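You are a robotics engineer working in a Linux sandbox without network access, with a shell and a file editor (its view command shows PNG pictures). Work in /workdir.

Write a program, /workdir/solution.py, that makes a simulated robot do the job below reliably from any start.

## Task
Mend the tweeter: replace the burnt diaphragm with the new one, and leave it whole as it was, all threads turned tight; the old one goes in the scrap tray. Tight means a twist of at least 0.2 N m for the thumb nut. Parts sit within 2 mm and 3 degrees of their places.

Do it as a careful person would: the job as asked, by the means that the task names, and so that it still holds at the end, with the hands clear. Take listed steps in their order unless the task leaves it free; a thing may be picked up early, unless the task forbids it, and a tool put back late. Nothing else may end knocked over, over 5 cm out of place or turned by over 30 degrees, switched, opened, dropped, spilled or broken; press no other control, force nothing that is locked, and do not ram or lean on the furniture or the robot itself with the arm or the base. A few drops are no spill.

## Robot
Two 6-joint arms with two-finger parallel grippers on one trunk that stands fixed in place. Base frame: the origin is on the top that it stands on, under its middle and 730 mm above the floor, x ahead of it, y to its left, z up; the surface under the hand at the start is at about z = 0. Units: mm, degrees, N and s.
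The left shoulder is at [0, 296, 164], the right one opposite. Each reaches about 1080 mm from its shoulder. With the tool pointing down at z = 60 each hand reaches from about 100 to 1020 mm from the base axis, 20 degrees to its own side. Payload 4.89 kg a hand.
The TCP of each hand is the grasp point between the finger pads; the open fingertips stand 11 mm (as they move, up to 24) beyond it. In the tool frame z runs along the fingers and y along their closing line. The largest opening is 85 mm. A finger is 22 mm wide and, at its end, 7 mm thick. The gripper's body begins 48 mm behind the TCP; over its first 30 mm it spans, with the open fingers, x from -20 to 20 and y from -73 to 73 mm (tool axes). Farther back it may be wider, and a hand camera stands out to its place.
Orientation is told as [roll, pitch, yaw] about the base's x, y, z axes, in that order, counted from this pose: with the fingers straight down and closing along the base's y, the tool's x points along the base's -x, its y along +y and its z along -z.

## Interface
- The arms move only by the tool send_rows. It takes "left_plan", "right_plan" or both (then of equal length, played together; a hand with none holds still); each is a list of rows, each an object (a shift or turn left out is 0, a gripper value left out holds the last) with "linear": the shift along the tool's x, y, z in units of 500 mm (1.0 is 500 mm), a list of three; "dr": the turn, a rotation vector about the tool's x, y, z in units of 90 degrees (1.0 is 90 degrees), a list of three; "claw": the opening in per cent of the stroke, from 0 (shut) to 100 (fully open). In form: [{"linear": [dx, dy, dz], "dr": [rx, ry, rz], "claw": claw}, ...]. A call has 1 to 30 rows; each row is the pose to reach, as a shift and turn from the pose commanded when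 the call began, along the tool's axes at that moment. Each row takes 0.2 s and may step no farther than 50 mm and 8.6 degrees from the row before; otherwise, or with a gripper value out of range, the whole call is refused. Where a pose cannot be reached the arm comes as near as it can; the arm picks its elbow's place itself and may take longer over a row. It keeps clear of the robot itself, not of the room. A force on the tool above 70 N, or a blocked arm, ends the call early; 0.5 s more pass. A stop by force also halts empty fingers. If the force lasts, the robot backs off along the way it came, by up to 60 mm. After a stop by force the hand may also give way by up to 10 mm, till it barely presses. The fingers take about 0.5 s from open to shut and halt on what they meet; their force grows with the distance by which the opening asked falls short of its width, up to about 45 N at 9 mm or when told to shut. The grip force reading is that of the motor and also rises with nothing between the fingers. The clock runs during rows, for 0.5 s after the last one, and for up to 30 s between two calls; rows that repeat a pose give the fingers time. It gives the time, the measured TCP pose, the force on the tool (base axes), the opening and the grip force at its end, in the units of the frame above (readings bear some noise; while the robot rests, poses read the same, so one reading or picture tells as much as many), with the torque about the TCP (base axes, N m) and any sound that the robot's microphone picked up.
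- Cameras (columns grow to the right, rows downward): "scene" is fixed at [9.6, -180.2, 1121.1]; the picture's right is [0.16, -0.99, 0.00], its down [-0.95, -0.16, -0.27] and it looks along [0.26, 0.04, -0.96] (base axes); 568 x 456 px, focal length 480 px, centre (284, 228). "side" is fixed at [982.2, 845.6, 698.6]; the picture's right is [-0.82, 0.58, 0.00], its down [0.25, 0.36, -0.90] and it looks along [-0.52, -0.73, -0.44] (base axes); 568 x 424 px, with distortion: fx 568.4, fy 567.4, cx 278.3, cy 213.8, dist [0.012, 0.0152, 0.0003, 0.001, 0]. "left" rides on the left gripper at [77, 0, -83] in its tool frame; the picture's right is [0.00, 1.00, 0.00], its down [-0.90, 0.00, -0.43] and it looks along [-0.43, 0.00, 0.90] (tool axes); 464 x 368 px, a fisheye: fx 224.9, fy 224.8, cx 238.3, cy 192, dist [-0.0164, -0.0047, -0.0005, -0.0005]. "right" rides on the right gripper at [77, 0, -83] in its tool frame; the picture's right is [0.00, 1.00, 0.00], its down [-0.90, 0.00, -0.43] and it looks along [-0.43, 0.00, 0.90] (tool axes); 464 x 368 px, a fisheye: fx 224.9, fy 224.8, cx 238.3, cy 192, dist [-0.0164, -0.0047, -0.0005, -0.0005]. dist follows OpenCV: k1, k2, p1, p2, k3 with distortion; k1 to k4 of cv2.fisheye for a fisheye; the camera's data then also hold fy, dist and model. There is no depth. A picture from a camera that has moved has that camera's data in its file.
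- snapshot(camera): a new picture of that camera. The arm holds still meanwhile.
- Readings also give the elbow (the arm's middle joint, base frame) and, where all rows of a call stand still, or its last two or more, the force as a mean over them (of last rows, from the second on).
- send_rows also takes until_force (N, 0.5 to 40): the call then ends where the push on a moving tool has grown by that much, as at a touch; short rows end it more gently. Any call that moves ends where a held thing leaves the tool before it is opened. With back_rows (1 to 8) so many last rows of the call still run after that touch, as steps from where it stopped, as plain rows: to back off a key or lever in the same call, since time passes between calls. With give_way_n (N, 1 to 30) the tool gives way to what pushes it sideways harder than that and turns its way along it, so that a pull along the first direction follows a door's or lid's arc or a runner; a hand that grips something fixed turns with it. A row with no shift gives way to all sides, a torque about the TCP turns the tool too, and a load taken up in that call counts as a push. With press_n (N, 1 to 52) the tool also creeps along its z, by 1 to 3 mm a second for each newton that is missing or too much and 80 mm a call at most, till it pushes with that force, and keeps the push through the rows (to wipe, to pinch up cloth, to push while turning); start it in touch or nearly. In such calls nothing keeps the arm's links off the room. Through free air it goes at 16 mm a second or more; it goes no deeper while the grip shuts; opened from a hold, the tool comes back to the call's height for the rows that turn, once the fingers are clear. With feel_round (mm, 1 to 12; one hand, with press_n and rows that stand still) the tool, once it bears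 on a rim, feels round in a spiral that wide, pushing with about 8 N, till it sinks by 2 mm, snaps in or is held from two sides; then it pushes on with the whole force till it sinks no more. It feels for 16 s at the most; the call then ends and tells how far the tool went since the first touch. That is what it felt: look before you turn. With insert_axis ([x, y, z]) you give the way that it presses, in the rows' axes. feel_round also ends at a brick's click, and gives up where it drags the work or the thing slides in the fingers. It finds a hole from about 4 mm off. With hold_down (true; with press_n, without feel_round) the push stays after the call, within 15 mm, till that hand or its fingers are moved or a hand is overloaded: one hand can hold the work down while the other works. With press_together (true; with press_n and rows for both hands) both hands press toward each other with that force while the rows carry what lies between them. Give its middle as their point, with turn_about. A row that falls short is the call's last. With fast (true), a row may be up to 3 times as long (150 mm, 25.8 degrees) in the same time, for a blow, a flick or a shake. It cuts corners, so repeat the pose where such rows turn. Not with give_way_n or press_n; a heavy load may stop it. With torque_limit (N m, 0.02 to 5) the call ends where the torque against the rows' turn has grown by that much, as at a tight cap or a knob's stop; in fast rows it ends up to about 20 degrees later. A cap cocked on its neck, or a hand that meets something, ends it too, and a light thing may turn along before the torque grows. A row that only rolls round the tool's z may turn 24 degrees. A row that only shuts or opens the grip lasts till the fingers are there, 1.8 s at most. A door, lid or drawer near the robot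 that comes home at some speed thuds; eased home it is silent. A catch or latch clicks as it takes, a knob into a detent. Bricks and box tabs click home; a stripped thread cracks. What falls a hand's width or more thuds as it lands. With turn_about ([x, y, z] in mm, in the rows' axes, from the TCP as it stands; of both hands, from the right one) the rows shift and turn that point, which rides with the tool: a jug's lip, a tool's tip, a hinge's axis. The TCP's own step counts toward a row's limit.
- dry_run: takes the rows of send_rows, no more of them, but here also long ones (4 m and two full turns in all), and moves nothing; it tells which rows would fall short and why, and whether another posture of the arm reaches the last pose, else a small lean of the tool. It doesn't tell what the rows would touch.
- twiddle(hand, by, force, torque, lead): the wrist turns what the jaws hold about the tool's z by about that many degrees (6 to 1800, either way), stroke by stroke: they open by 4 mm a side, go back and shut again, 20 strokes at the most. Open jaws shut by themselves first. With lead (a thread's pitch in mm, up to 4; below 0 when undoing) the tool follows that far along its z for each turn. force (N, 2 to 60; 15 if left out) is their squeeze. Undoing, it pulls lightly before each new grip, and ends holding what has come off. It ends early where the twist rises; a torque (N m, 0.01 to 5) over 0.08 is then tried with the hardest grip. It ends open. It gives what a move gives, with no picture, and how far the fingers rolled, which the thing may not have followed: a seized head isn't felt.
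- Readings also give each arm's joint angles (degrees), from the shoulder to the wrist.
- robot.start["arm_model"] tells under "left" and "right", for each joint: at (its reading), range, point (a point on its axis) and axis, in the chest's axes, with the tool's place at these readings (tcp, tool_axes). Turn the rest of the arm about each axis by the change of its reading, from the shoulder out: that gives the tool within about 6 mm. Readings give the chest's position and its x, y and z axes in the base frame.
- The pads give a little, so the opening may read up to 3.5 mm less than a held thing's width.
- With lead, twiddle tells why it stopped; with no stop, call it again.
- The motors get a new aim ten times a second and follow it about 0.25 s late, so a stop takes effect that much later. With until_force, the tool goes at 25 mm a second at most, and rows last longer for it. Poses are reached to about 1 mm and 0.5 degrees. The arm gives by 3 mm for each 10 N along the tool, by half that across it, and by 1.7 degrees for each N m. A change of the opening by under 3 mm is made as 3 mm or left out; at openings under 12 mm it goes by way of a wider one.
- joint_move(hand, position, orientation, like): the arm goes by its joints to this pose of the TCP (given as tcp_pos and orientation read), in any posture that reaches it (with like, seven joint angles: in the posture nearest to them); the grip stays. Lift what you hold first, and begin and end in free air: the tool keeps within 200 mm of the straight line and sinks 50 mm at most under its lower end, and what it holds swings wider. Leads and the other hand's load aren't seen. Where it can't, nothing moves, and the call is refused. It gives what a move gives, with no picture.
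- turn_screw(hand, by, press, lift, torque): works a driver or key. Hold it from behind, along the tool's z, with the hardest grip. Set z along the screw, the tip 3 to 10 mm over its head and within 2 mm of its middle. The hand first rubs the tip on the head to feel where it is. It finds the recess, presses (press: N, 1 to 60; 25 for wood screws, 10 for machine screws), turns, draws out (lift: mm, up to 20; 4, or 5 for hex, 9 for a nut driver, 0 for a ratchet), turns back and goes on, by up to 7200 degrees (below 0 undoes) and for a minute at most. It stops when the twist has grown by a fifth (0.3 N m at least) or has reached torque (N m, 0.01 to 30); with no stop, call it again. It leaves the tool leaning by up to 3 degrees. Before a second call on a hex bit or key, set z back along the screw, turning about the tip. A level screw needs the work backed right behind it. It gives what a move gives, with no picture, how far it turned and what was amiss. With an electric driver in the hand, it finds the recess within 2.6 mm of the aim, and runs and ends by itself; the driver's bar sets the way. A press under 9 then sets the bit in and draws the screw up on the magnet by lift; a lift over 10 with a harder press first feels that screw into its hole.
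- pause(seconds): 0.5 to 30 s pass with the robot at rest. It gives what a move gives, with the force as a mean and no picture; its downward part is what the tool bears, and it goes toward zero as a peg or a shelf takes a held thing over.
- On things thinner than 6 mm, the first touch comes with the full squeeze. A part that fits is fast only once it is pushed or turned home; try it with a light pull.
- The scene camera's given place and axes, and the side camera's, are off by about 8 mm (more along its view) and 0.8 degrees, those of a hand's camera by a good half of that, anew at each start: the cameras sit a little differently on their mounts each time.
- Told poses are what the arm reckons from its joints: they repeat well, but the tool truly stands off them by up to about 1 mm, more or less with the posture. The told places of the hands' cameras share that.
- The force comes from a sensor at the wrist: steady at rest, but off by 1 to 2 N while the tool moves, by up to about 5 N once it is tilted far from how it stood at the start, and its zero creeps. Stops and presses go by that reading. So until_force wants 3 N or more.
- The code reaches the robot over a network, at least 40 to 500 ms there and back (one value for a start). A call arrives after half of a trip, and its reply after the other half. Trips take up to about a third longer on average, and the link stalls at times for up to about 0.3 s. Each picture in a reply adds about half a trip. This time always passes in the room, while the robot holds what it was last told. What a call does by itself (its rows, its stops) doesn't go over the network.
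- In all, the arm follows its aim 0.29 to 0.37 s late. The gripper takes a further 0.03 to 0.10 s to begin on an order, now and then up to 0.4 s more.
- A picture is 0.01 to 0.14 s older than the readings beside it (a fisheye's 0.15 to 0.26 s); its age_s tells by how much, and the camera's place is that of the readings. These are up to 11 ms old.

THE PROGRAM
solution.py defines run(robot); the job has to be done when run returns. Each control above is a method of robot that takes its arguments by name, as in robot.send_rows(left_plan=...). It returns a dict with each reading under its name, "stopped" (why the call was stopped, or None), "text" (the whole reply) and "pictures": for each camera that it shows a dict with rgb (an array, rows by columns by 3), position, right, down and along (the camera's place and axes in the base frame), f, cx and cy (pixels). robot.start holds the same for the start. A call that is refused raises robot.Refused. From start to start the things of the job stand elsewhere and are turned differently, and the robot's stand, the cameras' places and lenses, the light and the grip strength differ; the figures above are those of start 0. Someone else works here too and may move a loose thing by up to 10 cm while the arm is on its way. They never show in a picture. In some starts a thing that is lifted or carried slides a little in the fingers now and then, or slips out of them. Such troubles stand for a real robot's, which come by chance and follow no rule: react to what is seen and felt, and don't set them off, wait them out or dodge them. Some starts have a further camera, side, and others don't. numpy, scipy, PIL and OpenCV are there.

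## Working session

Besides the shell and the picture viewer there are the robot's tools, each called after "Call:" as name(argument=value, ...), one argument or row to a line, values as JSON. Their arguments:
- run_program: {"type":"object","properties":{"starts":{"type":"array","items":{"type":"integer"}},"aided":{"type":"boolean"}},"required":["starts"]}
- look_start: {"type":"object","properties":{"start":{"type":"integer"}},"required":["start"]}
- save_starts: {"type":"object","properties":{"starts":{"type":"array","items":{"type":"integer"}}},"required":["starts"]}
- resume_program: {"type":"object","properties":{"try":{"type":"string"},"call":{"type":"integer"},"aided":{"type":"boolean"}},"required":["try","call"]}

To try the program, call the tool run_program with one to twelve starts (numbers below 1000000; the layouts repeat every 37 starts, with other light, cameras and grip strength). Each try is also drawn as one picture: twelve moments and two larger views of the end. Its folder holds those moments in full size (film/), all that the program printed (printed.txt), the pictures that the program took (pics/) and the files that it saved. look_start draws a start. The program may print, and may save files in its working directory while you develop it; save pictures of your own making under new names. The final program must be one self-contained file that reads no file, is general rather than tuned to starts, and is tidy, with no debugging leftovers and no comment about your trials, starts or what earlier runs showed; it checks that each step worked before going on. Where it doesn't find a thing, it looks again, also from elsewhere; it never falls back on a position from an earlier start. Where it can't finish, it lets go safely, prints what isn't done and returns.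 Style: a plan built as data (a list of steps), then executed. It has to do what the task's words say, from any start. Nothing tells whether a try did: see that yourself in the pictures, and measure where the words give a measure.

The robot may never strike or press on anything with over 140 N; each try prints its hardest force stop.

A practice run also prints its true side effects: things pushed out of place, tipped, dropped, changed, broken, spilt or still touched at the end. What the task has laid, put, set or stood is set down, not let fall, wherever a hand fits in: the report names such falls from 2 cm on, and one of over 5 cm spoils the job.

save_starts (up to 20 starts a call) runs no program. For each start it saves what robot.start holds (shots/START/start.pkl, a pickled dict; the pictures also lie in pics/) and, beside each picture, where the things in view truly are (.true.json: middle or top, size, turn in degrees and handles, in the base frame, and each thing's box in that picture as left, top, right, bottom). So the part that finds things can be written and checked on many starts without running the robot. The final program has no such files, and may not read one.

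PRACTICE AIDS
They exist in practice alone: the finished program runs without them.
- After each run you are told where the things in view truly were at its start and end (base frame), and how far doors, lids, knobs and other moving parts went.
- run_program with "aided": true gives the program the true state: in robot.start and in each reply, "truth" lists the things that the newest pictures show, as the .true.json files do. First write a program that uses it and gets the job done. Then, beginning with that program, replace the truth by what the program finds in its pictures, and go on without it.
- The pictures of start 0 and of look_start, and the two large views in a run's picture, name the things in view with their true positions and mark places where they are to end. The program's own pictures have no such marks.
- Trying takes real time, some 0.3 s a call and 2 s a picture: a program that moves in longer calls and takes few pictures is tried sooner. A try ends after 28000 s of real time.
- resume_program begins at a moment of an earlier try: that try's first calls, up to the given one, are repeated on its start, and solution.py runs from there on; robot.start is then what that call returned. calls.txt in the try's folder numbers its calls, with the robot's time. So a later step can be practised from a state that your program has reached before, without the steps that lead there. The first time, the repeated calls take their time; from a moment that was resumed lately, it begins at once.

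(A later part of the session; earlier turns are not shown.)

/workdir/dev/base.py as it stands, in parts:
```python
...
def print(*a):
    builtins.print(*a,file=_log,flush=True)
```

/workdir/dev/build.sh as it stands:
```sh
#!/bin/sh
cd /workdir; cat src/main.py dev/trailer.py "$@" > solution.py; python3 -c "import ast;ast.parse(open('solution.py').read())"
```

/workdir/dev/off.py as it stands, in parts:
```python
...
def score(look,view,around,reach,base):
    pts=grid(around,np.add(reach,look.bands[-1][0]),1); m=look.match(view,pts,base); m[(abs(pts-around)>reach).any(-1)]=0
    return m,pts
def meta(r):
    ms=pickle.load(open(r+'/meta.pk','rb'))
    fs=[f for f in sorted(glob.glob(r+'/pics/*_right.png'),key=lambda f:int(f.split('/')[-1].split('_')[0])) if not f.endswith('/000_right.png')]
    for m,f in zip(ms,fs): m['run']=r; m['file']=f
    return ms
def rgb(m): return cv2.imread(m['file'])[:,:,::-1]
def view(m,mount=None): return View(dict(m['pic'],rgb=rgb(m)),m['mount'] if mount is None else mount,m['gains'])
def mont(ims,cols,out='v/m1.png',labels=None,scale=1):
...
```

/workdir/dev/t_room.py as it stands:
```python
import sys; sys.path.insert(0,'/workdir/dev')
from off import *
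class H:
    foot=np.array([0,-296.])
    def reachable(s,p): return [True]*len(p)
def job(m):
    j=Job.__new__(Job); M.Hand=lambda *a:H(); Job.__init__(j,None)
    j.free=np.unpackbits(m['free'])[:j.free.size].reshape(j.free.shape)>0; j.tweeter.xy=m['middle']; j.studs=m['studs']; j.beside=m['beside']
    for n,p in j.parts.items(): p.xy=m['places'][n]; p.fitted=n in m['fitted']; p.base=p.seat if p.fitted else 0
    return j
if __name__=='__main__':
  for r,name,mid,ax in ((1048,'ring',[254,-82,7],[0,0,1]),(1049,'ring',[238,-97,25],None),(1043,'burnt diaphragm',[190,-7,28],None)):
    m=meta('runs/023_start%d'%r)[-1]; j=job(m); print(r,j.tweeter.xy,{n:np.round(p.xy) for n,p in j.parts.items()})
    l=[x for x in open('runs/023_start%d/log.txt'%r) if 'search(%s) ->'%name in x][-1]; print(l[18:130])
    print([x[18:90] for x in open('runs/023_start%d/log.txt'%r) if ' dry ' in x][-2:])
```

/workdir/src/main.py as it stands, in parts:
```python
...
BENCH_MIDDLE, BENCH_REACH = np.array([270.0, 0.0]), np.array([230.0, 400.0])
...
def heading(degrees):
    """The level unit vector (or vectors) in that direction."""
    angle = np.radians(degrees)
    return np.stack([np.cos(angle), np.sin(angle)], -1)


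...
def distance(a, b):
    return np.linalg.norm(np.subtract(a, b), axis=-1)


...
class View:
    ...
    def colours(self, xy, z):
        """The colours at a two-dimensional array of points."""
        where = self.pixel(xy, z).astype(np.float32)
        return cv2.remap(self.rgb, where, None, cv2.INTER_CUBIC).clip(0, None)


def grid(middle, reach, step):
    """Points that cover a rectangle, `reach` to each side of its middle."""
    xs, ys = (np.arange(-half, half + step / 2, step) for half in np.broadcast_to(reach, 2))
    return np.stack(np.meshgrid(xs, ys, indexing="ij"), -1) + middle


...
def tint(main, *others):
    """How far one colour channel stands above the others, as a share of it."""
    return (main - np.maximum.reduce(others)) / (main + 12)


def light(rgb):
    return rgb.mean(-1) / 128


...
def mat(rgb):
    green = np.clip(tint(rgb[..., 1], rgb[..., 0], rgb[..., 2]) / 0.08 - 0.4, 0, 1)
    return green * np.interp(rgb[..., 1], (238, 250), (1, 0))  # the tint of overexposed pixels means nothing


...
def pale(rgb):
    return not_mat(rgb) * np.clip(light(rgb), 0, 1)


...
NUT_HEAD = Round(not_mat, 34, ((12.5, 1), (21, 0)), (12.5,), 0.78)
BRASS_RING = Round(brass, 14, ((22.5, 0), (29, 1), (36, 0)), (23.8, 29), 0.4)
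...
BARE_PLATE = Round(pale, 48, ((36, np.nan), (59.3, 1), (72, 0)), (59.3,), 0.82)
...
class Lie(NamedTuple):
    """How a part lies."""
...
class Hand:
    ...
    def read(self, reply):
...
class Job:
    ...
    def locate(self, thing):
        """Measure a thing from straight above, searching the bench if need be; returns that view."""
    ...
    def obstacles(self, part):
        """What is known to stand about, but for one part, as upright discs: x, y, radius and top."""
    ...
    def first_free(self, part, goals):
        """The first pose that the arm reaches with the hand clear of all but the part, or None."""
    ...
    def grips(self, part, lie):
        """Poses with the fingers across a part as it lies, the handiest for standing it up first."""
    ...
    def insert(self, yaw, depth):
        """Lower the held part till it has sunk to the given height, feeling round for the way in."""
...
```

```bash
cd /workdir; export OMP_NUM_THREADS=1; cat > dev/t_plate.py <<'E'
import sys; sys.path.insert(0,'/workdir/dev')
from off import *
out=[]
for r in sorted(glob.glob('runs/02[123]_*')):
    best=None
    for m in meta(r):
        for f in m.get('finds',[]):
            if f[0]=='pale' and m['now'][2]<200 and (best is None or f[4]<best[0][4]): best=(f,m)
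    if best:
        f,m=best; v=view(m); s,pts=score(BARE_PLATE,v,m['middle'],50,0); out.append((s.max(),f[4],r[-4:],m))
out.sort(key=lambda t:t[0])
print([('%.2f/%.2f %s'%o[:3]) for o in out])
ims=[];lab=[]
for s,s0,r,m in out[:4]:
    c=view(m).colours(grid(m['middle'],110,1),48)
    ims+=[c,255*mat(c),255*pale(c)]; lab+=['%s %.2f'%(r,s)]*3
mont(ims,6,labels=lab)
E
python3 dev/t_plate.py
```

```text
['0.86/0.90 1019', '0.89/0.84 1046', '0.94/0.94 1032', '0.96/0.96 1036', '0.96/0.96 1040', '0.96/0.96 1028', '0.96/0.96 1038', '0.96/0.96 1037', '0.96/0.96 1020', '0.97/0.97 1027', '0.97/0.97 1047', '0.97/0.97 1034', '0.97/0.97 1045', '0.97/0.97 1033', '0.97/0.97 1041', '0.97/0.97 1049', '0.97/0.97 1043', '0.97/0.97 1042', '0.98/0.98 1039', '0.98/0.98 1044', '0.98/0.98 1048', '0.98/0.96 1025']
```

View /workdir/v/m1.png

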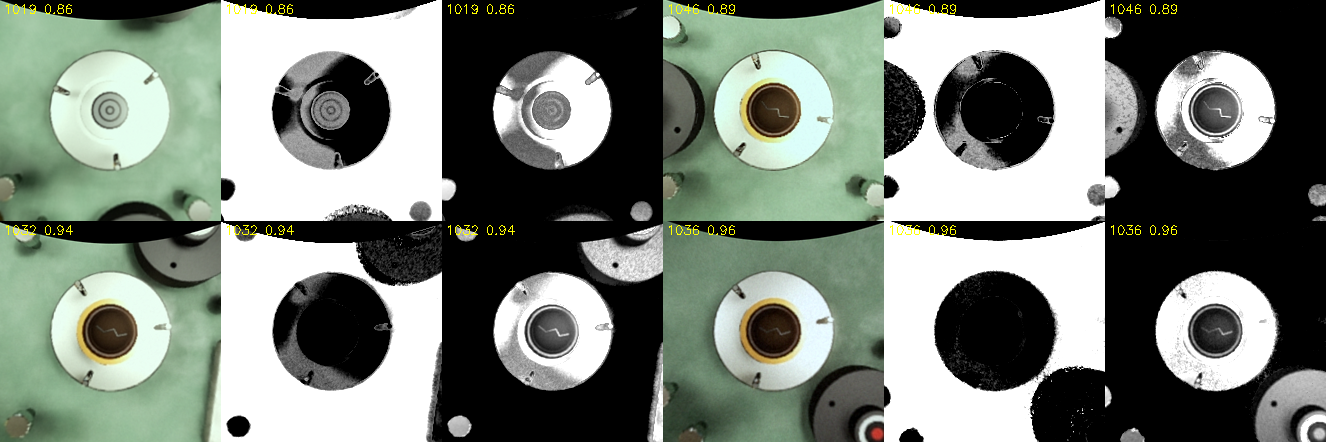

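```bash
cd /workdir; export OMP_NUM_THREADS=1; ls -d runs/*/meta.pk | cut -d/ -f2 | cut -d_ -f1 | uniq -c; cat > dev/t_plate2.py <<'E'
import sys; sys.path.insert(0,'/workdir/dev')
from off import *
def mat2(rgb,a,b):
    return np.interp(tint(rgb[..., 1], rgb[..., 0], rgb[..., 2]),(a,b),(0,1))*np.interp(rgb[..., 1], (238, 250), (1, 0))
cues={'pale':pale,'pale+light':lambda c:pale(c)+light(c),'pale+.5light':lambda c:pale(c)+.5*light(c),'m2':lambda c:(1-mat2(c,.06,.14))*np.clip(light(c),0,1),'m2*l':lambda c:(1-mat2(c,.06,.14))*light(c)}
res={k:[] for k in cues}; fal={k:[] for k in cues}; T=[]
for r in sorted(glob.glob('runs/0[12]*_*')):
    try: ms=meta(r)
    except Exception: continue
    if not ms or 'fitted' not in ms[0] or 'stack' not in ms[0]: continue
    sel=[m for m in ms if 'cover' not in m['fitted'] and m['stack'] and m['stack'][-1]=='locate(tweeter)' and m['pos'][2]<200][:4]
    if not sel: continue
    for k,c in cues.items():
        look=replace(BARE_PLATE,cue=c)
        res[k].append((min(score(look,view(m),m['middle'],8,0)[0].max() for m in sel),r[5:8]+'_'+r.split('start')[1]))
        f=0
        for m in [m for m in ms if m['step']=='survey' and m['pos'][2]>300][1:3]:
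            s,pts=score(look,view(m),BENCH_MIDDLE,BENCH_REACH,0); s[distance(pts,sel[0]['middle'])<40]=0; f=max(f,s.max())
        fal[k].append(f)
    m=sel[0]; c=view(m).colours(grid(m['middle'],110,1),48); t=tint(c[...,1],c[...,0],c[...,2]); d=distance(grid(0,110,1),0)
    T.append((np.percentile(t[(d>38)&(d<56)],80),np.percentile(t[(d>64)&(d<72)],10),np.median(light(c)[(d>38)&(d<56)])/np.median(light(c)[(d>64)&(d<72)])))
for k in cues: print(k,len(res[k]),['%.2f %s'%x for x in sorted(res[k])[:6]],'false',np.sort(fal[k])[::-1][:6])
T=np.array(T); print(np.sort(T[:,0])[::-1][:12]); print(np.sort(T[:,1])[:12]); print(np.sort(T[:,2])[:12])
E
time python3 dev/t_plate2.py
```

```text
     12 016
     12 019
     12 020
      2 021
     12 022
     12 023
pale 37 ['0.84 021_1019', '0.85 023_1046', '0.94 022_1032', '0.95 020_1010', '0.95 019_1016', '0.96 022_1036'] false [0.79 0.76 0.76 0.75 0.74 0.73]
pale+light 37 ['0.87 021_1019', '0.88 023_1046', '0.91 022_1032', '0.93 020_1010', '0.93 019_1016', '0.94 023_1038'] false [0.74 0.73 0.73 0.72 0.72 0.71]
pale+.5light 37 ['0.87 021_1019', '0.88 023_1046', '0.93 022_1032', '0.94 020_1010', '0.94 019_1016', '0.95 022_1036'] false [0.75 0.73 0.72 0.72 0.72 0.72]
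m2 37 ['0.93 022_1036', '0.94 022_1028', '0.94 021_1020', '0.94 020_1013', '0.94 019_1022', '0.94 023_1040'] false [0.78 0.78 0.77 0.77 0.76 0.76]
m2*l 37 ['0.94 023_1046', '0.94 021_1019', '0.94 022_1036', '0.95 023_1040', '0.95 023_1038', '0.95 019_1022'] false [0.78 0.78 0.77 0.77 0.76 0.76]
[0.08 0.08 0.07 0.07 0.06 0.06 0.05 0.05 0.05 0.04 0.04 0.04]
[0.11 0.12 0.12 0.13 0.13 0.13 0.13 0.14 0.14 0.14 0.14 0.14]
[1.39 1.46 1.47 1.5  1.53 1.58 1.61 1.61 1.62 1.62 1.62 1.65]
real	1m11.420s
user	1m10.414s
sys	0m1.913s
```

```bash
cd /workdir; export OMP_NUM_THREADS=1; cat > dev/t_ramp.py <<'E'
import sys; sys.path.insert(0,'/workdir/dev')
from off import *
ramp=tuple(map(float,sys.argv[1:3]))
M.mat=lambda rgb: np.interp(tint(rgb[..., 1], rgb[..., 0], rgb[..., 2]),ramp,(0,1))*np.interp(rgb[..., 1], (238, 250), (1, 0))
looks={'not_mat':NUT_HEAD,'pale':BARE_PLATE,'brass':BRASS_RING,'yellow':BRASS_RING}
res={}; fr=[]
for r in sorted(glob.glob('runs/0[12]*_*')):
    try: ms=meta(r)
    except Exception: continue
    if not ms or 'finds' not in ms[5]: continue
    per={}
    for m in ms:
        for f in m.get('finds',[]):
            if f[0] in looks and f[3] is not None and m['pos'][2]<200:
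                k=(looks[f[0]].cue.__name__,f[1]>10,m['pos'][2]>160)
                per.setdefault(k,[])
                if len(per[k])<4: per[k].append(score(looks[f[0]],view(m),f[3],3,f[1])[0].max())
    for k,v in per.items(): res.setdefault(k,[]).append((min(v),r[5:8]+'_'+r.split('start')[1]))
    m=[m for m in ms if m['step']=='survey' and m['pos'][2]>300][1]
    fr.append((M.mat(cv2.blur(view(m).colours(grid(BENCH_MIDDLE,BENCH_REACH,4),0),(2,2)))>0.5).mean())
print(ramp,'free',np.mean(fr).round(4),np.min(fr).round(4))
for k,v in sorted(res.items()): print(k,len(v),['%.2f %s'%x for x in sorted(v)[:5]],'%.2f'%np.median([x[0] for x in v]))
E
(python3 dev/t_ramp.py 0.032 0.112 > /tmp/a.txt & python3 dev/t_ramp.py 0.05 0.125 >/tmp/b.txt; wait); cat /tmp/a.txt /tmp/b.txt
```

```text
(0.032, 0.112) free 0.7581 0.7342
('brass', False, np.False_) 15 ['0.76 019_1031', '0.78 019_1026', '0.78 019_1006', '0.79 023_1048', '0.80 021_1020'] 0.81
('brass', False, np.True_) 33 ['0.58 023_1039', '0.65 021_1020', '0.66 023_1044', '0.69 019_1000', '0.76 019_999'] 0.85
('brass', True, np.False_) 37 ['0.56 023_1041', '0.57 023_1047', '0.59 019_1022', '0.59 022_1027', '0.59 023_1040'] 0.65
('brass', True, np.True_) 13 ['0.65 021_1019', '0.66 019_1016', '0.66 019_999', '0.68 019_1026', '0.68 019_1011'] 0.70
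('not_mat', False, np.False_) 13 ['0.92 019_1011', '0.93 019_1008', '0.94 019_1000', '0.94 021_1019', '0.94 021_1020'] 0.95
('not_mat', False, np.True_) 50 ['0.86 021_1019', '0.86 016_1006', '0.88 023_1046', '0.89 016_1016', '0.92 022_1032'] 0.97
('pale', False, np.True_) 37 ['0.84 021_1019', '0.85 023_1046', '0.94 022_1032', '0.94 020_1010', '0.95 019_1016'] 0.97
(0.05, 0.125) free 0.7499 0.7277
('brass', False, np.False_) 15 ['0.76 019_1031', '0.78 019_1026', '0.78 019_1006', '0.79 023_1048', '0.80 019_1003'] 0.81
('brass', False, np.True_) 33 ['0.58 023_1039', '0.63 021_1020', '0.65 023_1044', '0.67 019_1000', '0.74 019_999'] 0.84
('brass', True, np.False_) 37 ['0.56 023_1041', '0.57 023_1047', '0.58 019_1022', '0.59 023_1040', '0.59 022_1027'] 0.65
('brass', True, np.True_) 13 ['0.65 021_1019', '0.65 019_1016', '0.66 019_999', '0.67 019_1011', '0.67 023_1045'] 0.70
('not_mat', False, np.False_) 13 ['0.94 019_1011', '0.94 019_1008', '0.95 021_1020', '0.95 019_1000', '0.95 019_1031'] 0.96
('not_mat', False, np.True_) 50 ['0.88 016_1006', '0.92 016_1016', '0.93 021_1019', '0.94 023_1046', '0.95 022_1036'] 0.98
('pale', False, np.True_) 37 ['0.92 023_1046', '0.93 021_1019', '0.95 022_1036', '0.95 022_1028', '0.95 019_1022'] 0.96
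```

```bash
cd /workdir; export OMP_NUM_THREADS=1; python3 - <<'E'
s=open('src/main.py').read()
s=s.replace("""    green = np.clip(tint(rgb[..., 1], rgb[..., 0], rgb[..., 2]) / 0.08 - 0.4, 0, 1)
""","""    green = np.interp(tint(rgb[..., 1], rgb[..., 0], rgb[..., 2]), (0.05, 0.125), (0, 1))
""")
open('src/main.py','w').write(s)
E
cat dev/t_fake.py | head -60; awk 'length>120' src/main.py; python3 -m pyflakes src/main.py 2>&1 | head
```

```text
import sys; sys.path.insert(0,'/workdir/dev')
from off import *
# spots and carry paths for the recorded benches
class H:
    foot=np.array([0,-296.])
    def line(s,g,st): return Hand.line(s,g,st)
    def rise(s,z,step=0): s.aim=s.aim.copy(); s.aim[2]=max(z,s.aim[2])
    def go(s,p): s.path=p; s.aim=p[-1]
for r in sorted(glob.glob('runs/019_*')+glob.glob('runs/02[012]_*')):
    m=[m for m in meta(r) if m['step'].startswith('remove')][0]
    j=Job.__new__(Job); M.Hand=lambda *a:H(); Job.__init__(j,None); j.check_held=lambda:None
    j.free=np.unpackbits(m['free'])[:j.free.size].reshape(j.free.shape)>0; j.tweeter.xy=m['middle']; j.studs=m['studs']; j.beside=m['beside']
    for p in j.parts.values(): p.xy=j.seat_of(p)
    j.new.xy=m['places']['new diaphragm']; o=[]
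    for p in (*j.nuts,j.cover,j.ring,j.burnt):
        try: p.xy=j.free_spot(p); o.append('%4.0f'%distance(p.xy,j.tweeter.xy)); p.fitted=False; p.base=0
        except Trouble: o.append('none')
    j.burnt.astray=True; j.held=j.new; j.underside=25*UP; j.hand.aim=pose(j.new.xy,29,0); j.carry(j.tweeter.xy,30)
    print(r[-4:],*o,' z',*np.round(j.hand.path[::2,2]-25).astype(int))
python3.13: No module named pyflakes
```

```bash
cd /workdir; export OMP_NUM_THREADS=1; cat > dev/t_grips.py <<'E'
import sys; sys.path.insert(0,'/workdir/dev')
from t_room import *
import time
def full(r):
    ms=meta(r); j=job(ms[-1])
    for m in ms:
        for t in m['truth'] or []:
            if t['name']=='scrap tray': j.scrap_tray.xy=np.array(t['centre'][:2],float); j.scrap_tray.corner=t['yaw']+45
            if t['name']=='white spares tray': j.spares_tray.xy=np.array(t['centre'][:2],float); j.spares_tray.corner=t['yaw']+45
    return j
def ax(t,d): return np.r_[np.sin(np.radians(t))*heading(d),np.cos(np.radians(t))]
j=full('runs/023_start1048'); print(j.tweeter.xy,{n:np.round(p.xy) for n,p in j.parts.items()}); print(j.obstacles(j.ring).shape)
for p in j.parts.values(): p.xy=j.tweeter.xy if p is not j.new else p.xy; p.fitted=True; p.base=p.seat
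for name,mid,a in (('ring',[330,-100,7],ax(0,0)),('ring',[330,-100,29],ax(90,30)),('ring',[330,-100,15],ax(20,130)),('new diaphragm',[330,-100,11.5],ax(0,0)),('new diaphragm',[330,-100,13],ax(160,40)),('new diaphragm',[330,-100,11.5],ax(180,40)),
   ('nut 1',[330,-100,17],ax(180,0)),('nut 1',[330,-100,11],ax(78,70)),('nut 1',[330,-100,17],ax(0,0)),('cover',[330,-100,24.5],ax(0,0)),('cover',[330,-100,45],ax(30,50)),('burnt diaphragm',[*(j.scrap_tray.xy+[55,0]),25],ax(25,180))):
    p=j.parts[name]; t=time.time(); g=j.grips(p,Lie(1,np.array(mid,float),a)); t1=time.time(); goal=j.first_free(p,g)
    print(name,a,len(g),goal,'idx',None if goal is None else [i for i,x in enumerate(g) if x is goal],'%.1f %.1f'%(t1-t,time.time()-t1))
E
python3 dev/t_grips.py
```

```text
[201.97  24.63] {'nut 1': array([ 157., -112.]), 'nut 2': array([ 233., -116.]), 'nut 3': array([297., -83.]), 'cover': array([367., -27.]), 'ring': array([254., -82.]), 'burnt diaphragm': array([178., 185.]), 'new diaphragm': array([202.,  25.])}
(214, 4)
ring [0. 0. 1.] 1144 [ 330. -100.   22.    0.    0.    0.] idx [0] 0.0 0.1
ring [0.87 0.5  0.  ] 352 [338.93 -94.84  40.31   0.    45.    30.  ] idx [6] 0.0 0.2
ring [-0.22  0.26  0.94] 616 [328.43 -98.13  29.82   0.   -10.   -50.  ] idx [1] 0.0 0.1
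new diaphragm [0. 0. 1.] 1144 [ 330. -100.   25.    0.    0.    0.] idx [0] 0.0 0.0
new diaphragm [ 0.26  0.22 -0.94] 612 [336.27 -88.55  23.35   0.    60.    60.  ] idx [6] 0.0 0.2
new diaphragm [ 0.  0. -1.] 1092 [ 336.93 -112.     22.      0.     60.    -60.  ] idx [8] 0.0 0.3
nut 1 [ 0.  0. -1.] 1092 [ 336.93 -112.     23.      0.     60.    -60.  ] idx [8] 0.0 0.3
nut 1 [0.33 0.92 0.21] 264 [337.87 -78.37  25.35   0.    50.    70.  ] idx [0] 0.0 0.0
nut 1 [0. 0. 1.] 1144 [ 330. -100.   44.    0.    0.    0.] idx [0] 0.0 0.0
cover [0. 0. 1.] 364 [ 330. -100.   57.    0.    0.    0.] idx [0] 0.0 0.0
cover [0.32 0.38 0.87] 132 [338.82 -89.49  74.32   0.    20.    50.  ] idx [0] 0.0 0.0
burnt diaphragm [-0.42  0.    0.91] 528 [240.98 181.    38.59   0.    30.   -30.  ] idx [398] 0.0 11.9
```

```bash
cd /workdir; sh dev/build.sh dev/x_inject.py; cp src/main.py dev/main_v4.py
```

```text
(no output)
```

Call:
run_program(
  starts=[1050,1051,1052,1053,1054,1055,1056,1057,1058,1059,1060,1061],
  aided=true,
)

```text
start 1050: the program ran to its end; ended at 747 s after 420 calls; force stops 0; side effects: none; picture: runs/024_start1050/film.png
truly, at the start (base frame, mm): tweeter magnet middle [226.0, -81.0, 45.0], turned -131.0 degrees; diaphragm middle [409.0, 202.0, 15.0], turned -92.0 degrees; back cover middle [226.0, -81.0, 73.0], turned -131.0 degrees; thumb nut middle [260.0, -112.0, 96.0], turned -131.0 degrees; thumb nut middle [235.0, -36.0, 96.0], turned -131.0 degrees; thumb nut middle [182.0, -96.0, 96.0], turned -131.0 degrees; scrap top [176.0, 197.0, 4.0], turned -82.0 degrees; tweeter leaflet middle [594.0, 30.0, 133.0], turned -90.0 degrees; white spares tray middle [409.0, 202.0, 8.0], turned -92.0 degrees; duster middle [411.0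, -269.0, 17.0], its own corners [[500.0, -216.0, 1.0], [453.0, -267.0, 1.0], [425.0, -354.0, 2.0], [423.0, -280.0, 47.0]], 30% lying open
truly, at the end (base frame, mm): tweeter magnet middle [225.0, -81.0, 45.0], turned -131.0 degrees; diaphragm middle [409.0, 202.0, 15.0], turned -92.0 degrees; clamp ring middle [224.0, -81.0, 67.0], turned -131.0 degrees; back cover middle [345.0, 33.0, 25.0], turned 10.0 degrees; thumb nut middle [312.0, -196.0, 17.0], turned -124.0 degrees; thumb nut middle [256.0, 60.0, 17.0], turned 179.0 degrees; thumb nut middle [92.0, -136.0, 17.0], turned 136.0 degrees; burnt diaphragm middle [225.0, -81.0, 59.0], turned -131.0 degrees; scrap top [176.0, 197.0, 4.0], turned -82.0 degrees; white spares tray middle [409.0, 202.0, 8.0], turned -92.0 degrees; tweeter leaflet middle [594.0, 30.0, 133.0], turned -90.0 degrees; scrap tray middle [176.0, 197.0, 12.0], turned -82.0 degrees; duster middle [411.0, -269.0, 17.0], its own corners [[500.0, -216.0, 1.0], [453.0, -267.0, 1.0], [425.0, -354.0, 2.0], [423.0, -280.0, 47.0]], 30% lying open; string wax stick middle [-35.0, 110.0, 28.0], turned 163.0 degrees; hex key middle [65.0, 290.0, 3.0], turned -86.0 degrees
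Stopped: the fingers don't have the cover.
Not done: take off the cover; take out the ring; put the burnt diaphragm in the scrap tray; fit the new diaphragm; put the ring back; put the cover back; screw on nut 1; screw on nut 2; screw on nut 3; check that nut 1 is tight; check that nut 2 is tight; check that nut 3 is tight; take the hand away.

start 1051: the program ran to its end; ended at 1400 s after 813 calls; force stops 0; side effects: none; picture: runs/024_start1051/film.png
truly, at the start (base frame, mm): tweeter magnet middle [333.0, -46.0, 45.0], turned -86.0 degrees; diaphragm middle [390.0, 164.0, 15.0], turned -91.0 degrees; back cover middle [333.0, -46.0, 73.0], turned -86.0 degrees; thumb nut middle [378.0, -42.0, 96.0], turned -86.0 degrees; thumb nut middle [307.0, -7.0, 96.0], turned -86.0 degrees; thumb nut middle [312.0, -87.0, 96.0], turned -86.0 degrees; scrap top [218.0, 225.0, 4.0], turned -125.0 degrees; tweeter leaflet middle [589.0, 32.0, 133.0], turned -88.0 degrees; duster middle [411.0, -269.0, 17.0], its own corners [[500.0, -216.0, 1.0], [453.0, -267.0, 1.0], [425.0, -354.0, 2.0], [423.0, -280.0, 47.0]], 30% lying open; white spares tray middle [390.0, 164.0, 8.0], turned -91.0 degrees
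truly, at the end (base frame, mm): tweeter magnet middle [330.0, -45.0, 45.0], turned -88.0 degrees; diaphragm middle [330.0, -45.0, 59.0], turned -90.0 degrees; back cover middle [330.0, -45.0, 73.0], turned -89.0 degrees; thumb nut middle [376.0, -44.0, 96.0], turned -128.0 degrees; thumb nut middle [306.0, -6.0, 96.0], turned 170.0 degrees; thumb nut middle [309.0, -85.0, 96.0], turned -165.0 degrees; burnt diaphragm middle [218.0, 225.0, 15.0], turned -90.0 degrees; scrap top [218.0, 225.0, 4.0], turned -125.0 degrees; duster middle [411.0, -269.0, 17.0], its own corners [[500.0, -216.0, 1.0], [453.0, -267.0, 1.0], [425.0, -354.0, 2.0], [423.0, -280.0, 47.0]], 30% lying open; tweeter leaflet middle [589.0, 32.0, 133.0], turned -88.0 degrees; white spares tray middle [390.0, 164.0, 8.0], turned -91.0 degrees

start 1052: the program ran to its end; ended at 1493 s after 868 calls; force stops 0; side effects: none; picture: runs/024_start1052/film.png
truly, at the start (base frame, mm): tweeter magnet middle [160.0, -12.0, 45.0], turned -91.0 degrees; diaphragm middle [401.0, 152.0, 15.0], turned -96.0 degrees; back cover middle [160.0, -12.0, 73.0], turned -91.0 degrees; thumb nut middle [206.0, -13.0, 96.0], turned -91.0 degrees; thumb nut middle [138.0, 28.0, 96.0], turned -91.0 degrees; thumb nut middle [136.0, -51.0, 96.0], turned -91.0 degrees; scrap top [209.0, 209.0, 4.0], turned -79.0 degrees; tweeter leaflet middle [593.0, 34.0, 133.0], turned -91.0 degrees; white spares tray middle [401.0, 152.0, 8.0], turned -96.0 degrees; duster middle [411.0, -269.0, 17.0], its own corners [[501.0, -216.0, 1.0], [453.0, -267.0, 1.0], [425.0, -354.0, 2.0], [424.0, -280.0, 47.0]], 30% lying open
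truly, at the end (base frame, mm): tweeter magnet middle [159.0, -13.0, 45.0], turned -92.0 degrees; diaphragm middle [159.0, -13.0, 59.0], turned -98.0 degrees; back cover middle [158.0, -14.0, 73.0], turned 28.0 degrees; thumb nut middle [205.0, -15.0, 96.0], turned 155.0 degrees; thumb nut middle [137.0, 27.0, 96.0], turned -130.0 degrees; thumb nut middle [134.0, -52.0, 96.0], turned -33.0 degrees; burnt diaphragm middle [210.0, 208.0, 15.0], turned -90.0 degrees; scrap top [209.0, 209.0, 4.0], turned -79.0 degrees; scrap tray middle [209.0, 209.0, 12.0], turned -79.0 degrees; string wax stick middle [-35.0, 110.0, 28.0], turned 163.0 degrees; white spares tray middle [401.0, 152.0, 8.0], turned -96.0 degrees

start 1053: the program ran to its end; ended at 1576 s after 1049 calls; force stops 0; side effects: none; picture: runs/024_start1053/film.png
truly, at the start (base frame, mm): tweeter magnet middle [396.0, -37.0, 45.0], turned -109.0 degrees; diaphragm middle [398.0, 162.0, 15.0], turned -87.0 degrees; back cover middle [396.0, -37.0, 73.0], turned -109.0 degrees; thumb nut middle [440.0, -52.0, 96.0], turned -109.0 degrees; thumb nut middle [387.0, 8.0, 96.0], turned -109.0 degrees; thumb nut middle [361.0, -67.0, 96.0], turned -109.0 degrees; scrap top [206.0, 169.0, 4.0], turned -68.0 degrees; tweeter leaflet middle [590.0, 43.0, 133.0], turned -90.0 degrees; white spares tray middle [398.0, 162.0, 8.0], turned -87.0 degrees; duster middle [411.0, -269.0, 17.0], its own corners [[500.0, -216.0, 1.0], [453.0, -267.0, 1.0], [425.0, -354.0, 2.0], [423.0, -280.0, 47.0]], 30% lying open
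truly, at the end (base frame, mm): tweeter magnet middle [395.0, -34.0, 45.0], turned -111.0 degrees; diaphragm middle [395.0, -34.0, 59.0], turned 176.0 degrees; back cover middle [395.0, -34.0, 73.0], turned -111.0 degrees; thumb nut middle [438.0, -51.0, 96.0], turned 122.0 degrees; thumb nut middle [388.0, 11.0, 96.0], turned -118.0 degrees; thumb nut middle [360.0, -64.0, 96.0], turned -112.0 degrees; burnt diaphragm middle [207.0, 169.0, 15.0], turned -90.0 degrees; scrap top [206.0, 169.0, 4.0], turned -68.0 degrees; tweeter leaflet middle [590.0, 43.0, 133.0], turned -90.0 degrees; duster middle [410.0, -268.0, 16.0], its own corners [[502.0, -216.0, 1.0], [453.0, -267.0, 1.0], [425.0, -353.0, 3.0], [419.0, -276.0, 47.0]], 31% lying open; white spares tray middle [398.0, 162.0, 8.0], turned -87.0 degrees

start 1054: the program ran to its end; ended at 623 s after 312 calls; force stops 0; side effects: none; picture: runs/024_start1054/film.png
truly, at the start (base frame, mm): tweeter magnet middle [305.0, -84.0, 45.0], turned -150.0 degrees; diaphragm middle [404.0, 167.0, 15.0], turned -94.0 degrees; back cover middle [305.0, -84.0, 73.0], turned -150.0 degrees; thumb nut middle [328.0, -123.0, 96.0], turned -150.0 degrees; thumb nut middle [328.0, -44.0, 96.0], turned -150.0 degrees; thumb nut middle [259.0, -84.0, 96.0], turned -150.0 degrees; scrap top [188.0, 161.0, 4.0], turned -99.0 degrees; tweeter leaflet middle [592.0, 28.0, 133.0], turned -89.0 degrees; duster middle [411.0, -269.0, 17.0], its own corners [[500.0, -216.0, 1.0], [453.0, -267.0, 1.0], [425.0, -354.0, 2.0], [423.0, -280.0, 47.0]], 30% lying open; white spares tray middle [404.0, 167.0, 8.0], turned -94.0 degrees; red band t-shirt middle [268.0, -488.0, 27.0], its own corners (two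 of the hem, then the upper outer ends) [[188.0, -450.0, 2.0], [296.0, -590.0, 2.0], [317.0, -529.0, 25.0], [260.0, -394.0, 1.0]], the middle of its top edge [347.0, -509.0, 2.0], 21% lying open
truly, at the end (base frame, mm): tweeter magnet middle [305.0, -84.0, 45.0], turned -149.0 degrees; diaphragm middle [404.0, 167.0, 15.0], turned -94.0 degrees; back cover middle [305.0, -84.0, 73.0], turned -149.0 degrees; thumb nut middle [319.0, -170.0, 11.0], turned 5.0 degrees; thumb nut middle [385.0, 36.0, 17.0], turned -147.0 degrees; thumb nut middle [165.0, -116.0, 17.0], turned -147.0 degrees; scrap top [188.0, 161.0, 4.0], turned -99.0 degrees; duster middle [411.0, -269.0, 17.0], its own corners [[500.0, -216.0, 1.0], [453.0, -267.0, 1.0], [425.0, -354.0, 2.0], [423.0, -280.0, 47.0]], 30% lying open; red band t-shirt middle [268.0, -488.0, 27.0], its own corners (two of the hem, then the upper outer ends) [[188.0, -450.0, 2.0], [296.0, -590.0, 2.0], [317.0, -529.0, 25.0], [260.0, -394.0, 1.0]], the middle of its top edge [347.0, -509.0, 2.0], 21% lying open; tweeter leaflet middle [592.0, 28.0, 133.0], turned -89.0 degrees; white spares tray middle [404.0, 167.0, 8.0], turned -94.0 degrees
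Stopped: the hand has no room for the nut 3.
Not done: take off nut 3; take off the cover; take out the ring; put the burnt diaphragm in the scrap tray; fit the new diaphragm; put the ring back; put the cover back; screw on nut 1; screw on nut 2; screw on nut 3; check that nut 1 is tight; check that nut 2 is tight; check that nut 3 is tight; take the hand away.

start 1055: the program ran to its end; ended at 757 s after 479 calls; force stops 0; side effects: wh burnt does not stay where it was left; picture: runs/024_start1055/film.png
truly, at the start (base frame, mm): tweeter magnet middle [195.0, -229.0, 45.0], turned -163.0 degrees; diaphragm middle [398.0, 160.0, 15.0], turned -89.0 degrees; back cover middle [195.0, -229.0, 73.0], turned -163.0 degrees; thumb nut middle [208.0, -273.0, 96.0], turned -163.0 degrees; thumb nut middle [226.0, -196.0, 96.0], turned -163.0 degrees; thumb nut middle [150.0, -219.0, 96.0], turned -163.0 degrees; scrap top [204.0, 175.0, 4.0], turned -78.0 degrees; duster middle [411.0, -269.0, 17.0], its own corners [[501.0, -216.0, 1.0], [453.0, -267.0, 1.0], [425.0, -354.0, 2.0], [424.0, -280.0, 47.0]], 30% lying open; tweeter leaflet middle [584.0, 31.0, 133.0], turned -91.0 degrees; red band t-shirt middle [268.0, -487.0, 27.0], its own corners (two of the hem, then the upper outer ends) [[188.0, -450.0, 2.0], [296.0, -590.0, 2.0], [317.0, -529.0, 25.0], [260.0, -394.0, 1.0]], the middle of its top edge [347.0, -508.0, 2.0], 21% lying open; white spares tray middle [398.0, 160.0, 8.0], turned -89.0 degrees
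truly, at the end (base frame, mm): tweeter magnet middle [195.0, -230.0, 45.0], turned -162.0 degrees; diaphragm middle [398.0, 160.0, 15.0], turned -89.0 degrees; clamp ring middle [368.0, -128.0, 7.0], turned -150.0 degrees; back cover middle [287.0, -36.0, 25.0], turned -150.0 degrees; thumb nut middle [221.0, -88.0, 17.0], turned -93.0 degrees; thumb nut middle [292.0, -124.0, 17.0], turned -58.0 degrees; thumb nut middle [88.0, -132.0, 17.0], turned -62.0 degrees; scrap top [204.0, 175.0, 4.0], turned -78.0 degrees; duster middle [411.0, -269.0, 17.0], its own corners [[501.0, -216.0, 1.0], [453.0, -267.0, 1.0], [425.0, -354.0, 2.0], [424.0, -280.0, 47.0]], 30% lying open; tweeter leaflet middle [584.0, 31.0, 133.0], turned -91.0 degrees; white spares tray middle [398.0, 160.0, 8.0], turned -89.0 degrees; scrap tray middle [204.0, 175.0, 12.0], turned -78.0 degrees; red band t-shirt middle [268.0, -487.0, 27.0], its own corners (two of the hem, then the upper outer ends) [[188.0, -450.0, 2.0], [296.0, -590.0, 2.0], [317.0, -529.0, 25.0], [260.0, -394.0, 1.0]], the middle of its top edge [347.0, -508.0, 2.0], 21% lying open
Stopped: the fingers don't have the burnt diaphragm.
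Not done: put the burnt diaphragm in the scrap tray; fit the new diaphragm; put the ring back; put the cover back; screw on nut 1; screw on nut 2; screw on nut 3; check that nut 1 is tight; check that nut 2 is tight; check that nut 3 is tight; take the hand away.

start 1056: the program ran to its end; ended at 799 s after 534 calls; force stops 0; side effects: none; picture: runs/024_start1056/film.png
truly, at the start (base frame, mm): tweeter magnet middle [159.0, -68.0, 45.0], turned -82.0 degrees; diaphragm middle [405.0, 160.0, 15.0], turned -90.0 degrees; back cover middle [159.0, -68.0, 73.0], turned -82.0 degrees; thumb nut middle [204.0, -61.0, 96.0], turned -82.0 degrees; thumb nut middle [130.0, -32.0, 96.0], turned -82.0 degrees; thumb nut middle [142.0, -111.0, 96.0], turned -82.0 degrees; scrap top [174.0, 147.0, 4.0], turned 99.0 degrees; tweeter leaflet middle [582.0, 37.0, 133.0], turned -90.0 degrees; white spares tray middle [405.0, 160.0, 8.0], turned -90.0 degrees; duster middle [411.0, -269.0, 17.0], its own corners [[500.0, -216.0, 1.0], [453.0, -267.0, 1.0], [425.0, -354.0, 2.0], [423.0, -280.0, 47.0]], 30% lying open
truly, at the end (base frame, mm): tweeter magnet middle [159.0, -69.0, 45.0], turned -82.0 degrees; diaphragm middle [159.0, -69.0, 59.0], turned -82.0 degrees; clamp ring middle [158.0, -68.0, 67.0], turned -82.0 degrees; back cover middle [382.0, -28.0, 25.0], turned -80.0 degrees; thumb nut middle [264.0, 32.0, 17.0], turned -176.0 degrees; thumb nut middle [243.0, -184.0, 17.0], turned 117.0 degrees; thumb nut middle [293.0, -148.0, 17.0], turned -178.0 degrees; burnt diaphragm middle [174.0, 148.0, 15.0], turned -90.0 degrees; scrap top [174.0, 147.0, 4.0], turned 99.0 degrees; tweeter leaflet middle [582.0, 37.0, 133.0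], turned -90.0 degrees; white spares tray middle [405.0, 160.0, 8.0], turned -90.0 degrees; duster middle [411.0, -269.0, 17.0], its own corners [[500.0, -216.0, 1.0], [453.0, -267.0, 1.0], [425.0, -354.0, 2.0], [423.0, -280.0, 47.0]], 30% lying open; scrap tray middle [174.0, 147.0, 12.0], turned 99.0 degrees
Stopped: the fingers don't have the cover.
Not done: put the cover back; screw on nut 1; screw on nut 2; screw on nut 3; check that nut 1 is tight; check that nut 2 is tight; check that nut 3 is tight; take the hand away.

start 1057: the program ran to its end; ended at 1405 s after 838 calls; force stops 0; side effects: none; picture: runs/024_start1057/film.png
truly, at the start (base frame, mm): tweeter magnet middle [296.0, -82.0, 45.0], turned -114.0 degrees; diaphragm middle [415.0, 194.0, 15.0], turned -90.0 degrees; back cover middle [296.0, -82.0, 73.0], turned -114.0 degrees; thumb nut middle [338.0, -101.0, 96.0], turned -114.0 degrees; thumb nut middle [291.0, -36.0, 96.0], turned -114.0 degrees; thumb nut middle [259.0, -108.0, 96.0], turned -114.0 degrees; scrap top [248.0, 187.0, 4.0], turned -80.0 degrees; tweeter leaflet middle [594.0, 30.0, 133.0], turned -90.0 degrees; white spares tray middle [415.0, 194.0, 8.0], turned -90.0 degrees; duster middle [411.0, -269.0, 17.0], its own corners [[500.0, -216.0, 1.0], [453.0, -267.0, 1.0], [425.0, -354.0, 2.0], [423.0, -280.0, 47.0]], 30% lying open; scrap tray middle [248.0, 187.0, 12.0], turned -80.0 degrees
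truly, at the end (base frame, mm): tweeter magnet middle [295.0, -83.0, 45.0], turned -115.0 degrees; diaphragm middle [295.0, -82.0, 59.0], turned -114.0 degrees; back cover middle [294.0, -83.0, 73.0], turned -115.0 degrees; thumb nut middle [336.0, -102.0, 96.0], turned -122.0 degrees; thumb nut middle [290.0, -37.0, 96.0], turned -130.0 degrees; thumb nut middle [257.0, -109.0, 96.0], turned -116.0 degrees; burnt diaphragm middle [248.0, 187.0, 15.0], turned -95.0 degrees; scrap top [248.0, 187.0, 4.0], turned -80.0 degrees; duster middle [411.0, -269.0, 17.0], its own corners [[500.0, -216.0, 1.0], [453.0, -267.0, 1.0], [425.0, -354.0, 2.0], [423.0, -280.0, 47.0]], 30% lying open; tweeter leaflet middle [594.0, 30.0, 133.0], turned -90.0 degrees; scrap tray middle [248.0, 187.0, 12.0], turned -80.0 degrees; white spares tray middle [415.0, 194.0, 8.0], turned -90.0 degrees

start 1058: the program ran to its end; ended at 1376 s after 856 calls; force stops 0; side effects: none; picture: runs/024_start1058/film.png
truly, at the start (base frame, mm): tweeter magnet middle [208.0, 9.0, 45.0], turned -96.0 degrees; diaphragm middle [398.0, 154.0, 15.0], turned -91.0 degrees; back cover middle [208.0, 9.0, 73.0], turned -96.0 degrees; thumb nut middle [254.0, 4.0, 96.0], turned -96.0 degrees; thumb nut middle [189.0, 51.0, 96.0], turned -96.0 degrees; thumb nut middle [181.0, -29.0, 96.0], turned -96.0 degrees; scrap top [201.0, 170.0, 4.0], turned -86.0 degrees; tweeter leaflet middle [591.0, 39.0, 133.0], turned -88.0 degrees; duster middle [411.0, -269.0, 17.0], its own corners [[500.0, -216.0, 1.0], [453.0, -267.0, 1.0], [425.0, -354.0, 2.0], [423.0, -280.0, 47.0]], 30% lying open; white spares tray middle [398.0, 154.0, 8.0], turned -91.0 degrees
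truly, at the end (base frame, mm): tweeter magnet middle [206.0, 8.0, 45.0], turned -97.0 degrees; diaphragm middle [206.0, 8.0, 59.0], turned -97.0 degrees; back cover middle [205.0, 9.0, 73.0], turned -97.0 degrees; thumb nut middle [252.0, 3.0, 96.0], turned 152.0 degrees; thumb nut middle [188.0, 51.0, 96.0], turned -36.0 degrees; thumb nut middle [179.0, -29.0, 96.0], turned 156.0 degrees; burnt diaphragm middle [201.0, 171.0, 15.0], turned -90.0 degrees; scrap top [201.0, 170.0, 4.0], turned -86.0 degrees; scrap tray middle [201.0, 170.0, 12.0], turned -86.0 degrees; white spares tray middle [398.0, 154.0, 8.0], turned -91.0 degrees; tweeter leaflet middle [591.0, 39.0, 133.0], turned -88.0 degrees; string wax stick middle [-35.0, 110.0, 28.0], turned 163.0 degrees; duster middle [411.0, -269.0, 17.0], its own corners [[500.0, -216.0, 1.0], [453.0, -267.0, 1.0], [425.0, -354.0, 2.0], [423.0, -280.0, 47.0]], 30% lying open

start 1059: the program ran to its end; ended at 717 s after 405 calls; force stops 0; side effects: none; picture: runs/024_start1059/film.png
truly, at the start (base frame, mm): tweeter magnet middle [294.0, -123.0, 45.0], turned -97.0 degrees; diaphragm middle [402.0, 199.0, 15.0], turned -79.0 degrees; back cover middle [294.0, -123.0, 73.0], turned -97.0 degrees; thumb nut middle [339.0, -129.0, 96.0], turned -97.0 degrees; thumb nut middle [276.0, -81.0, 96.0], turned -97.0 degrees; thumb nut middle [266.0, -160.0, 96.0], turned -97.0 degrees; scrap top [206.0, 171.0, 4.0], turned -119.0 degrees; tweeter leaflet middle [594.0, 30.0, 133.0], turned -90.0 degrees; white spares tray middle [402.0, 199.0, 8.0], turned -79.0 degrees; red band t-shirt middle [268.0, -488.0, 27.0], its own corners (two of the hem, then the upper outer ends) [[188.0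, -450.0, 2.0], [296.0, -590.0, 2.0], [317.0, -529.0, 25.0], [260.0, -394.0, 1.0]], the middle of its top edge [347.0, -509.0, 2.0], 21% lying open; duster middle [411.0, -269.0, 17.0], its own corners [[500.0, -216.0, 1.0], [453.0, -267.0, 1.0], [425.0, -354.0, 2.0], [423.0, -280.0, 47.0]], 30% lying open
truly, at the end (base frame, mm): tweeter magnet middle [294.0, -123.0, 45.0], turned -97.0 degrees; diaphragm middle [402.0, 199.0, 15.0], turned -79.0 degrees; clamp ring middle [312.0, -97.0, 66.0], turned -99.0 degrees; back cover middle [327.0, 48.0, 25.0], turned -90.0 degrees; thumb nut middle [393.0, -16.0, 17.0], turned 5.0 degrees; thumb nut middle [227.0, 4.0, 17.0], turned -92.0 degrees; thumb nut middle [152.0, -140.0, 17.0], turned 8.0 degrees; burnt diaphragm middle [294.0, -123.0, 59.0], turned -97.0 degrees; scrap top [206.0, 171.0, 4.0], turned -119.0 degrees; white spares tray middle [402.0, 199.0, 8.0], turned -79.0 degrees; scrap tray middle [206.0, 171.0, 12.0], turned -119.0 degrees; hex key middle [65.0, 290.0, 3.0], turned -86.0 degrees; tweeter leaflet middle [594.0, 30.0, 133.0], turned -90.0 degrees
Stopped: the hand has no room for the ring.
Not done: take out the ring; put the burnt diaphragm in the scrap tray; fit the new diaphragm; put the ring back; put the cover back; screw on nut 1; screw on nut 2; screw on nut 3; check that nut 1 is tight; check that nut 2 is tight; check that nut 3 is tight; take the hand away.

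start 1060: the program ran to its end; ended at 1599 s after 842 calls; force stops 0; side effects: none; picture: runs/024_start1060/film.png
truly, at the start (base frame, mm): tweeter magnet middle [248.0, -39.0, 45.0], turned -73.0 degrees; diaphragm middle [391.0, 153.0, 15.0], turned -90.0 degrees; back cover middle [248.0, -39.0, 73.0], turned -73.0 degrees; thumb nut middle [292.0, -26.0, 96.0], turned -73.0 degrees; thumb nut middle [214.0, -8.0, 96.0], turned -73.0 degrees; thumb nut middle [237.0, -84.0, 96.0], turned -73.0 degrees; scrap top [234.0, 202.0, 4.0], turned -87.0 degrees; tweeter leaflet middle [589.0, 34.0, 133.0], turned -90.0 degrees; duster middle [411.0, -269.0, 17.0], its own corners [[501.0, -216.0, 1.0], [453.0, -267.0, 1.0], [425.0, -354.0, 2.0], [424.0, -280.0, 47.0]], 30% lying open; white spares tray middle [391.0, 153.0, 8.0], turned -90.0 degrees
truly, at the end (base frame, mm): tweeter magnet middle [246.0, -40.0, 45.0], turned -74.0 degrees; diaphragm middle [246.0, -40.0, 59.0], turned -5.0 degrees; back cover middle [246.0, -40.0, 73.0], turned -74.0 degrees; thumb nut middle [291.0, -27.0, 96.0], turned -102.0 degrees; thumb nut middle [213.0, -8.0, 96.0], turned 177.0 degrees; thumb nut middle [235.0, -85.0, 96.0], turned -91.0 degrees; burnt diaphragm middle [234.0, 202.0, 15.0], turned -90.0 degrees; scrap top [234.0, 202.0, 4.0], turned -87.0 degrees; duster middle [411.0, -269.0, 17.0], its own corners [[501.0, -216.0, 1.0], [453.0, -267.0, 1.0], [425.0, -354.0, 2.0], [424.0, -280.0, 47.0]], 30% lying open; scrap tray middle [234.0, 202.0, 12.0], turned -87.0 degrees; white spares tray middle [391.0, 154.0, 8.0], turned -90.0 degrees; tweeter leaflet middle [589.0, 34.0, 133.0], turned -90.0 degrees; string wax stick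 middle [-35.0, 110.0, 28.0], turned 163.0 degrees

start 1061: the program ran to its end; ended at 1400 s after 863 calls; force stops 0; side effects: none; picture: runs/024_start1061/film.png
truly, at the start (base frame, mm): tweeter magnet middle [233.0, -80.0, 45.0], turned -75.0 degrees; diaphragm middle [392.0, 169.0, 15.0], turned -89.0 degrees; back cover middle [233.0, -80.0, 73.0], turned -75.0 degrees; thumb nut middle [278.0, -68.0, 96.0], turned -75.0 degrees; thumb nut middle [201.0, -47.0, 96.0], turned -75.0 degrees; thumb nut middle [221.0, -124.0, 96.0], turned -75.0 degrees; scrap top [213.0, 181.0, 4.0], turned -112.0 degrees; tweeter leaflet middle [594.0, 30.0, 133.0], turned -90.0 degrees; white spares tray middle [392.0, 169.0, 8.0], turned -89.0 degrees; duster middle [411.0, -269.0, 17.0], its own corners [[500.0, -216.0, 1.0], [453.0, -267.0, 1.0], [425.0, -354.0, 2.0], [423.0, -280.0, 47.0]], 30% lying open; red band t-shirt middle [268.0, -488.0, 27.0], its own corners (two of the hem, then the upper outer ends) [[188.0, -450.0, 2.0], [296.0, -590.0, 2.0], [317.0, -529.0, 25.0], [260.0, -394.0, 1.0]], the middle of its top edge [347.0, -509.0, 2.0], 21% lying open
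truly, at the end (base frame, mm): tweeter magnet middle [232.0, -80.0, 45.0], turned -77.0 degrees; diaphragm middle [232.0, -80.0, 59.0], turned -76.0 degrees; back cover middle [232.0, -79.0, 73.0], turned -78.0 degrees; thumb nut middle [276.0, -70.0, 96.0], turned -93.0 degrees; thumb nut middle [200.0, -46.0, 96.0], turned -176.0 degrees; thumb nut middle [218.0, -124.0, 96.0], turned 86.0 degrees; burnt diaphragm middle [213.0, 181.0, 15.0], turned -90.0 degrees; scrap top [213.0, 181.0, 4.0], turned -112.0 degrees; duster middle [411.0, -269.0, 17.0], its own corners [[500.0, -216.0, 1.0], [453.0, -267.0, 1.0], [425.0, -354.0, 2.0], [423.0, -280.0, 47.0]], 30% lying open; scrap tray middle [213.0, 181.0, 12.0], turned -112.0 degrees
```

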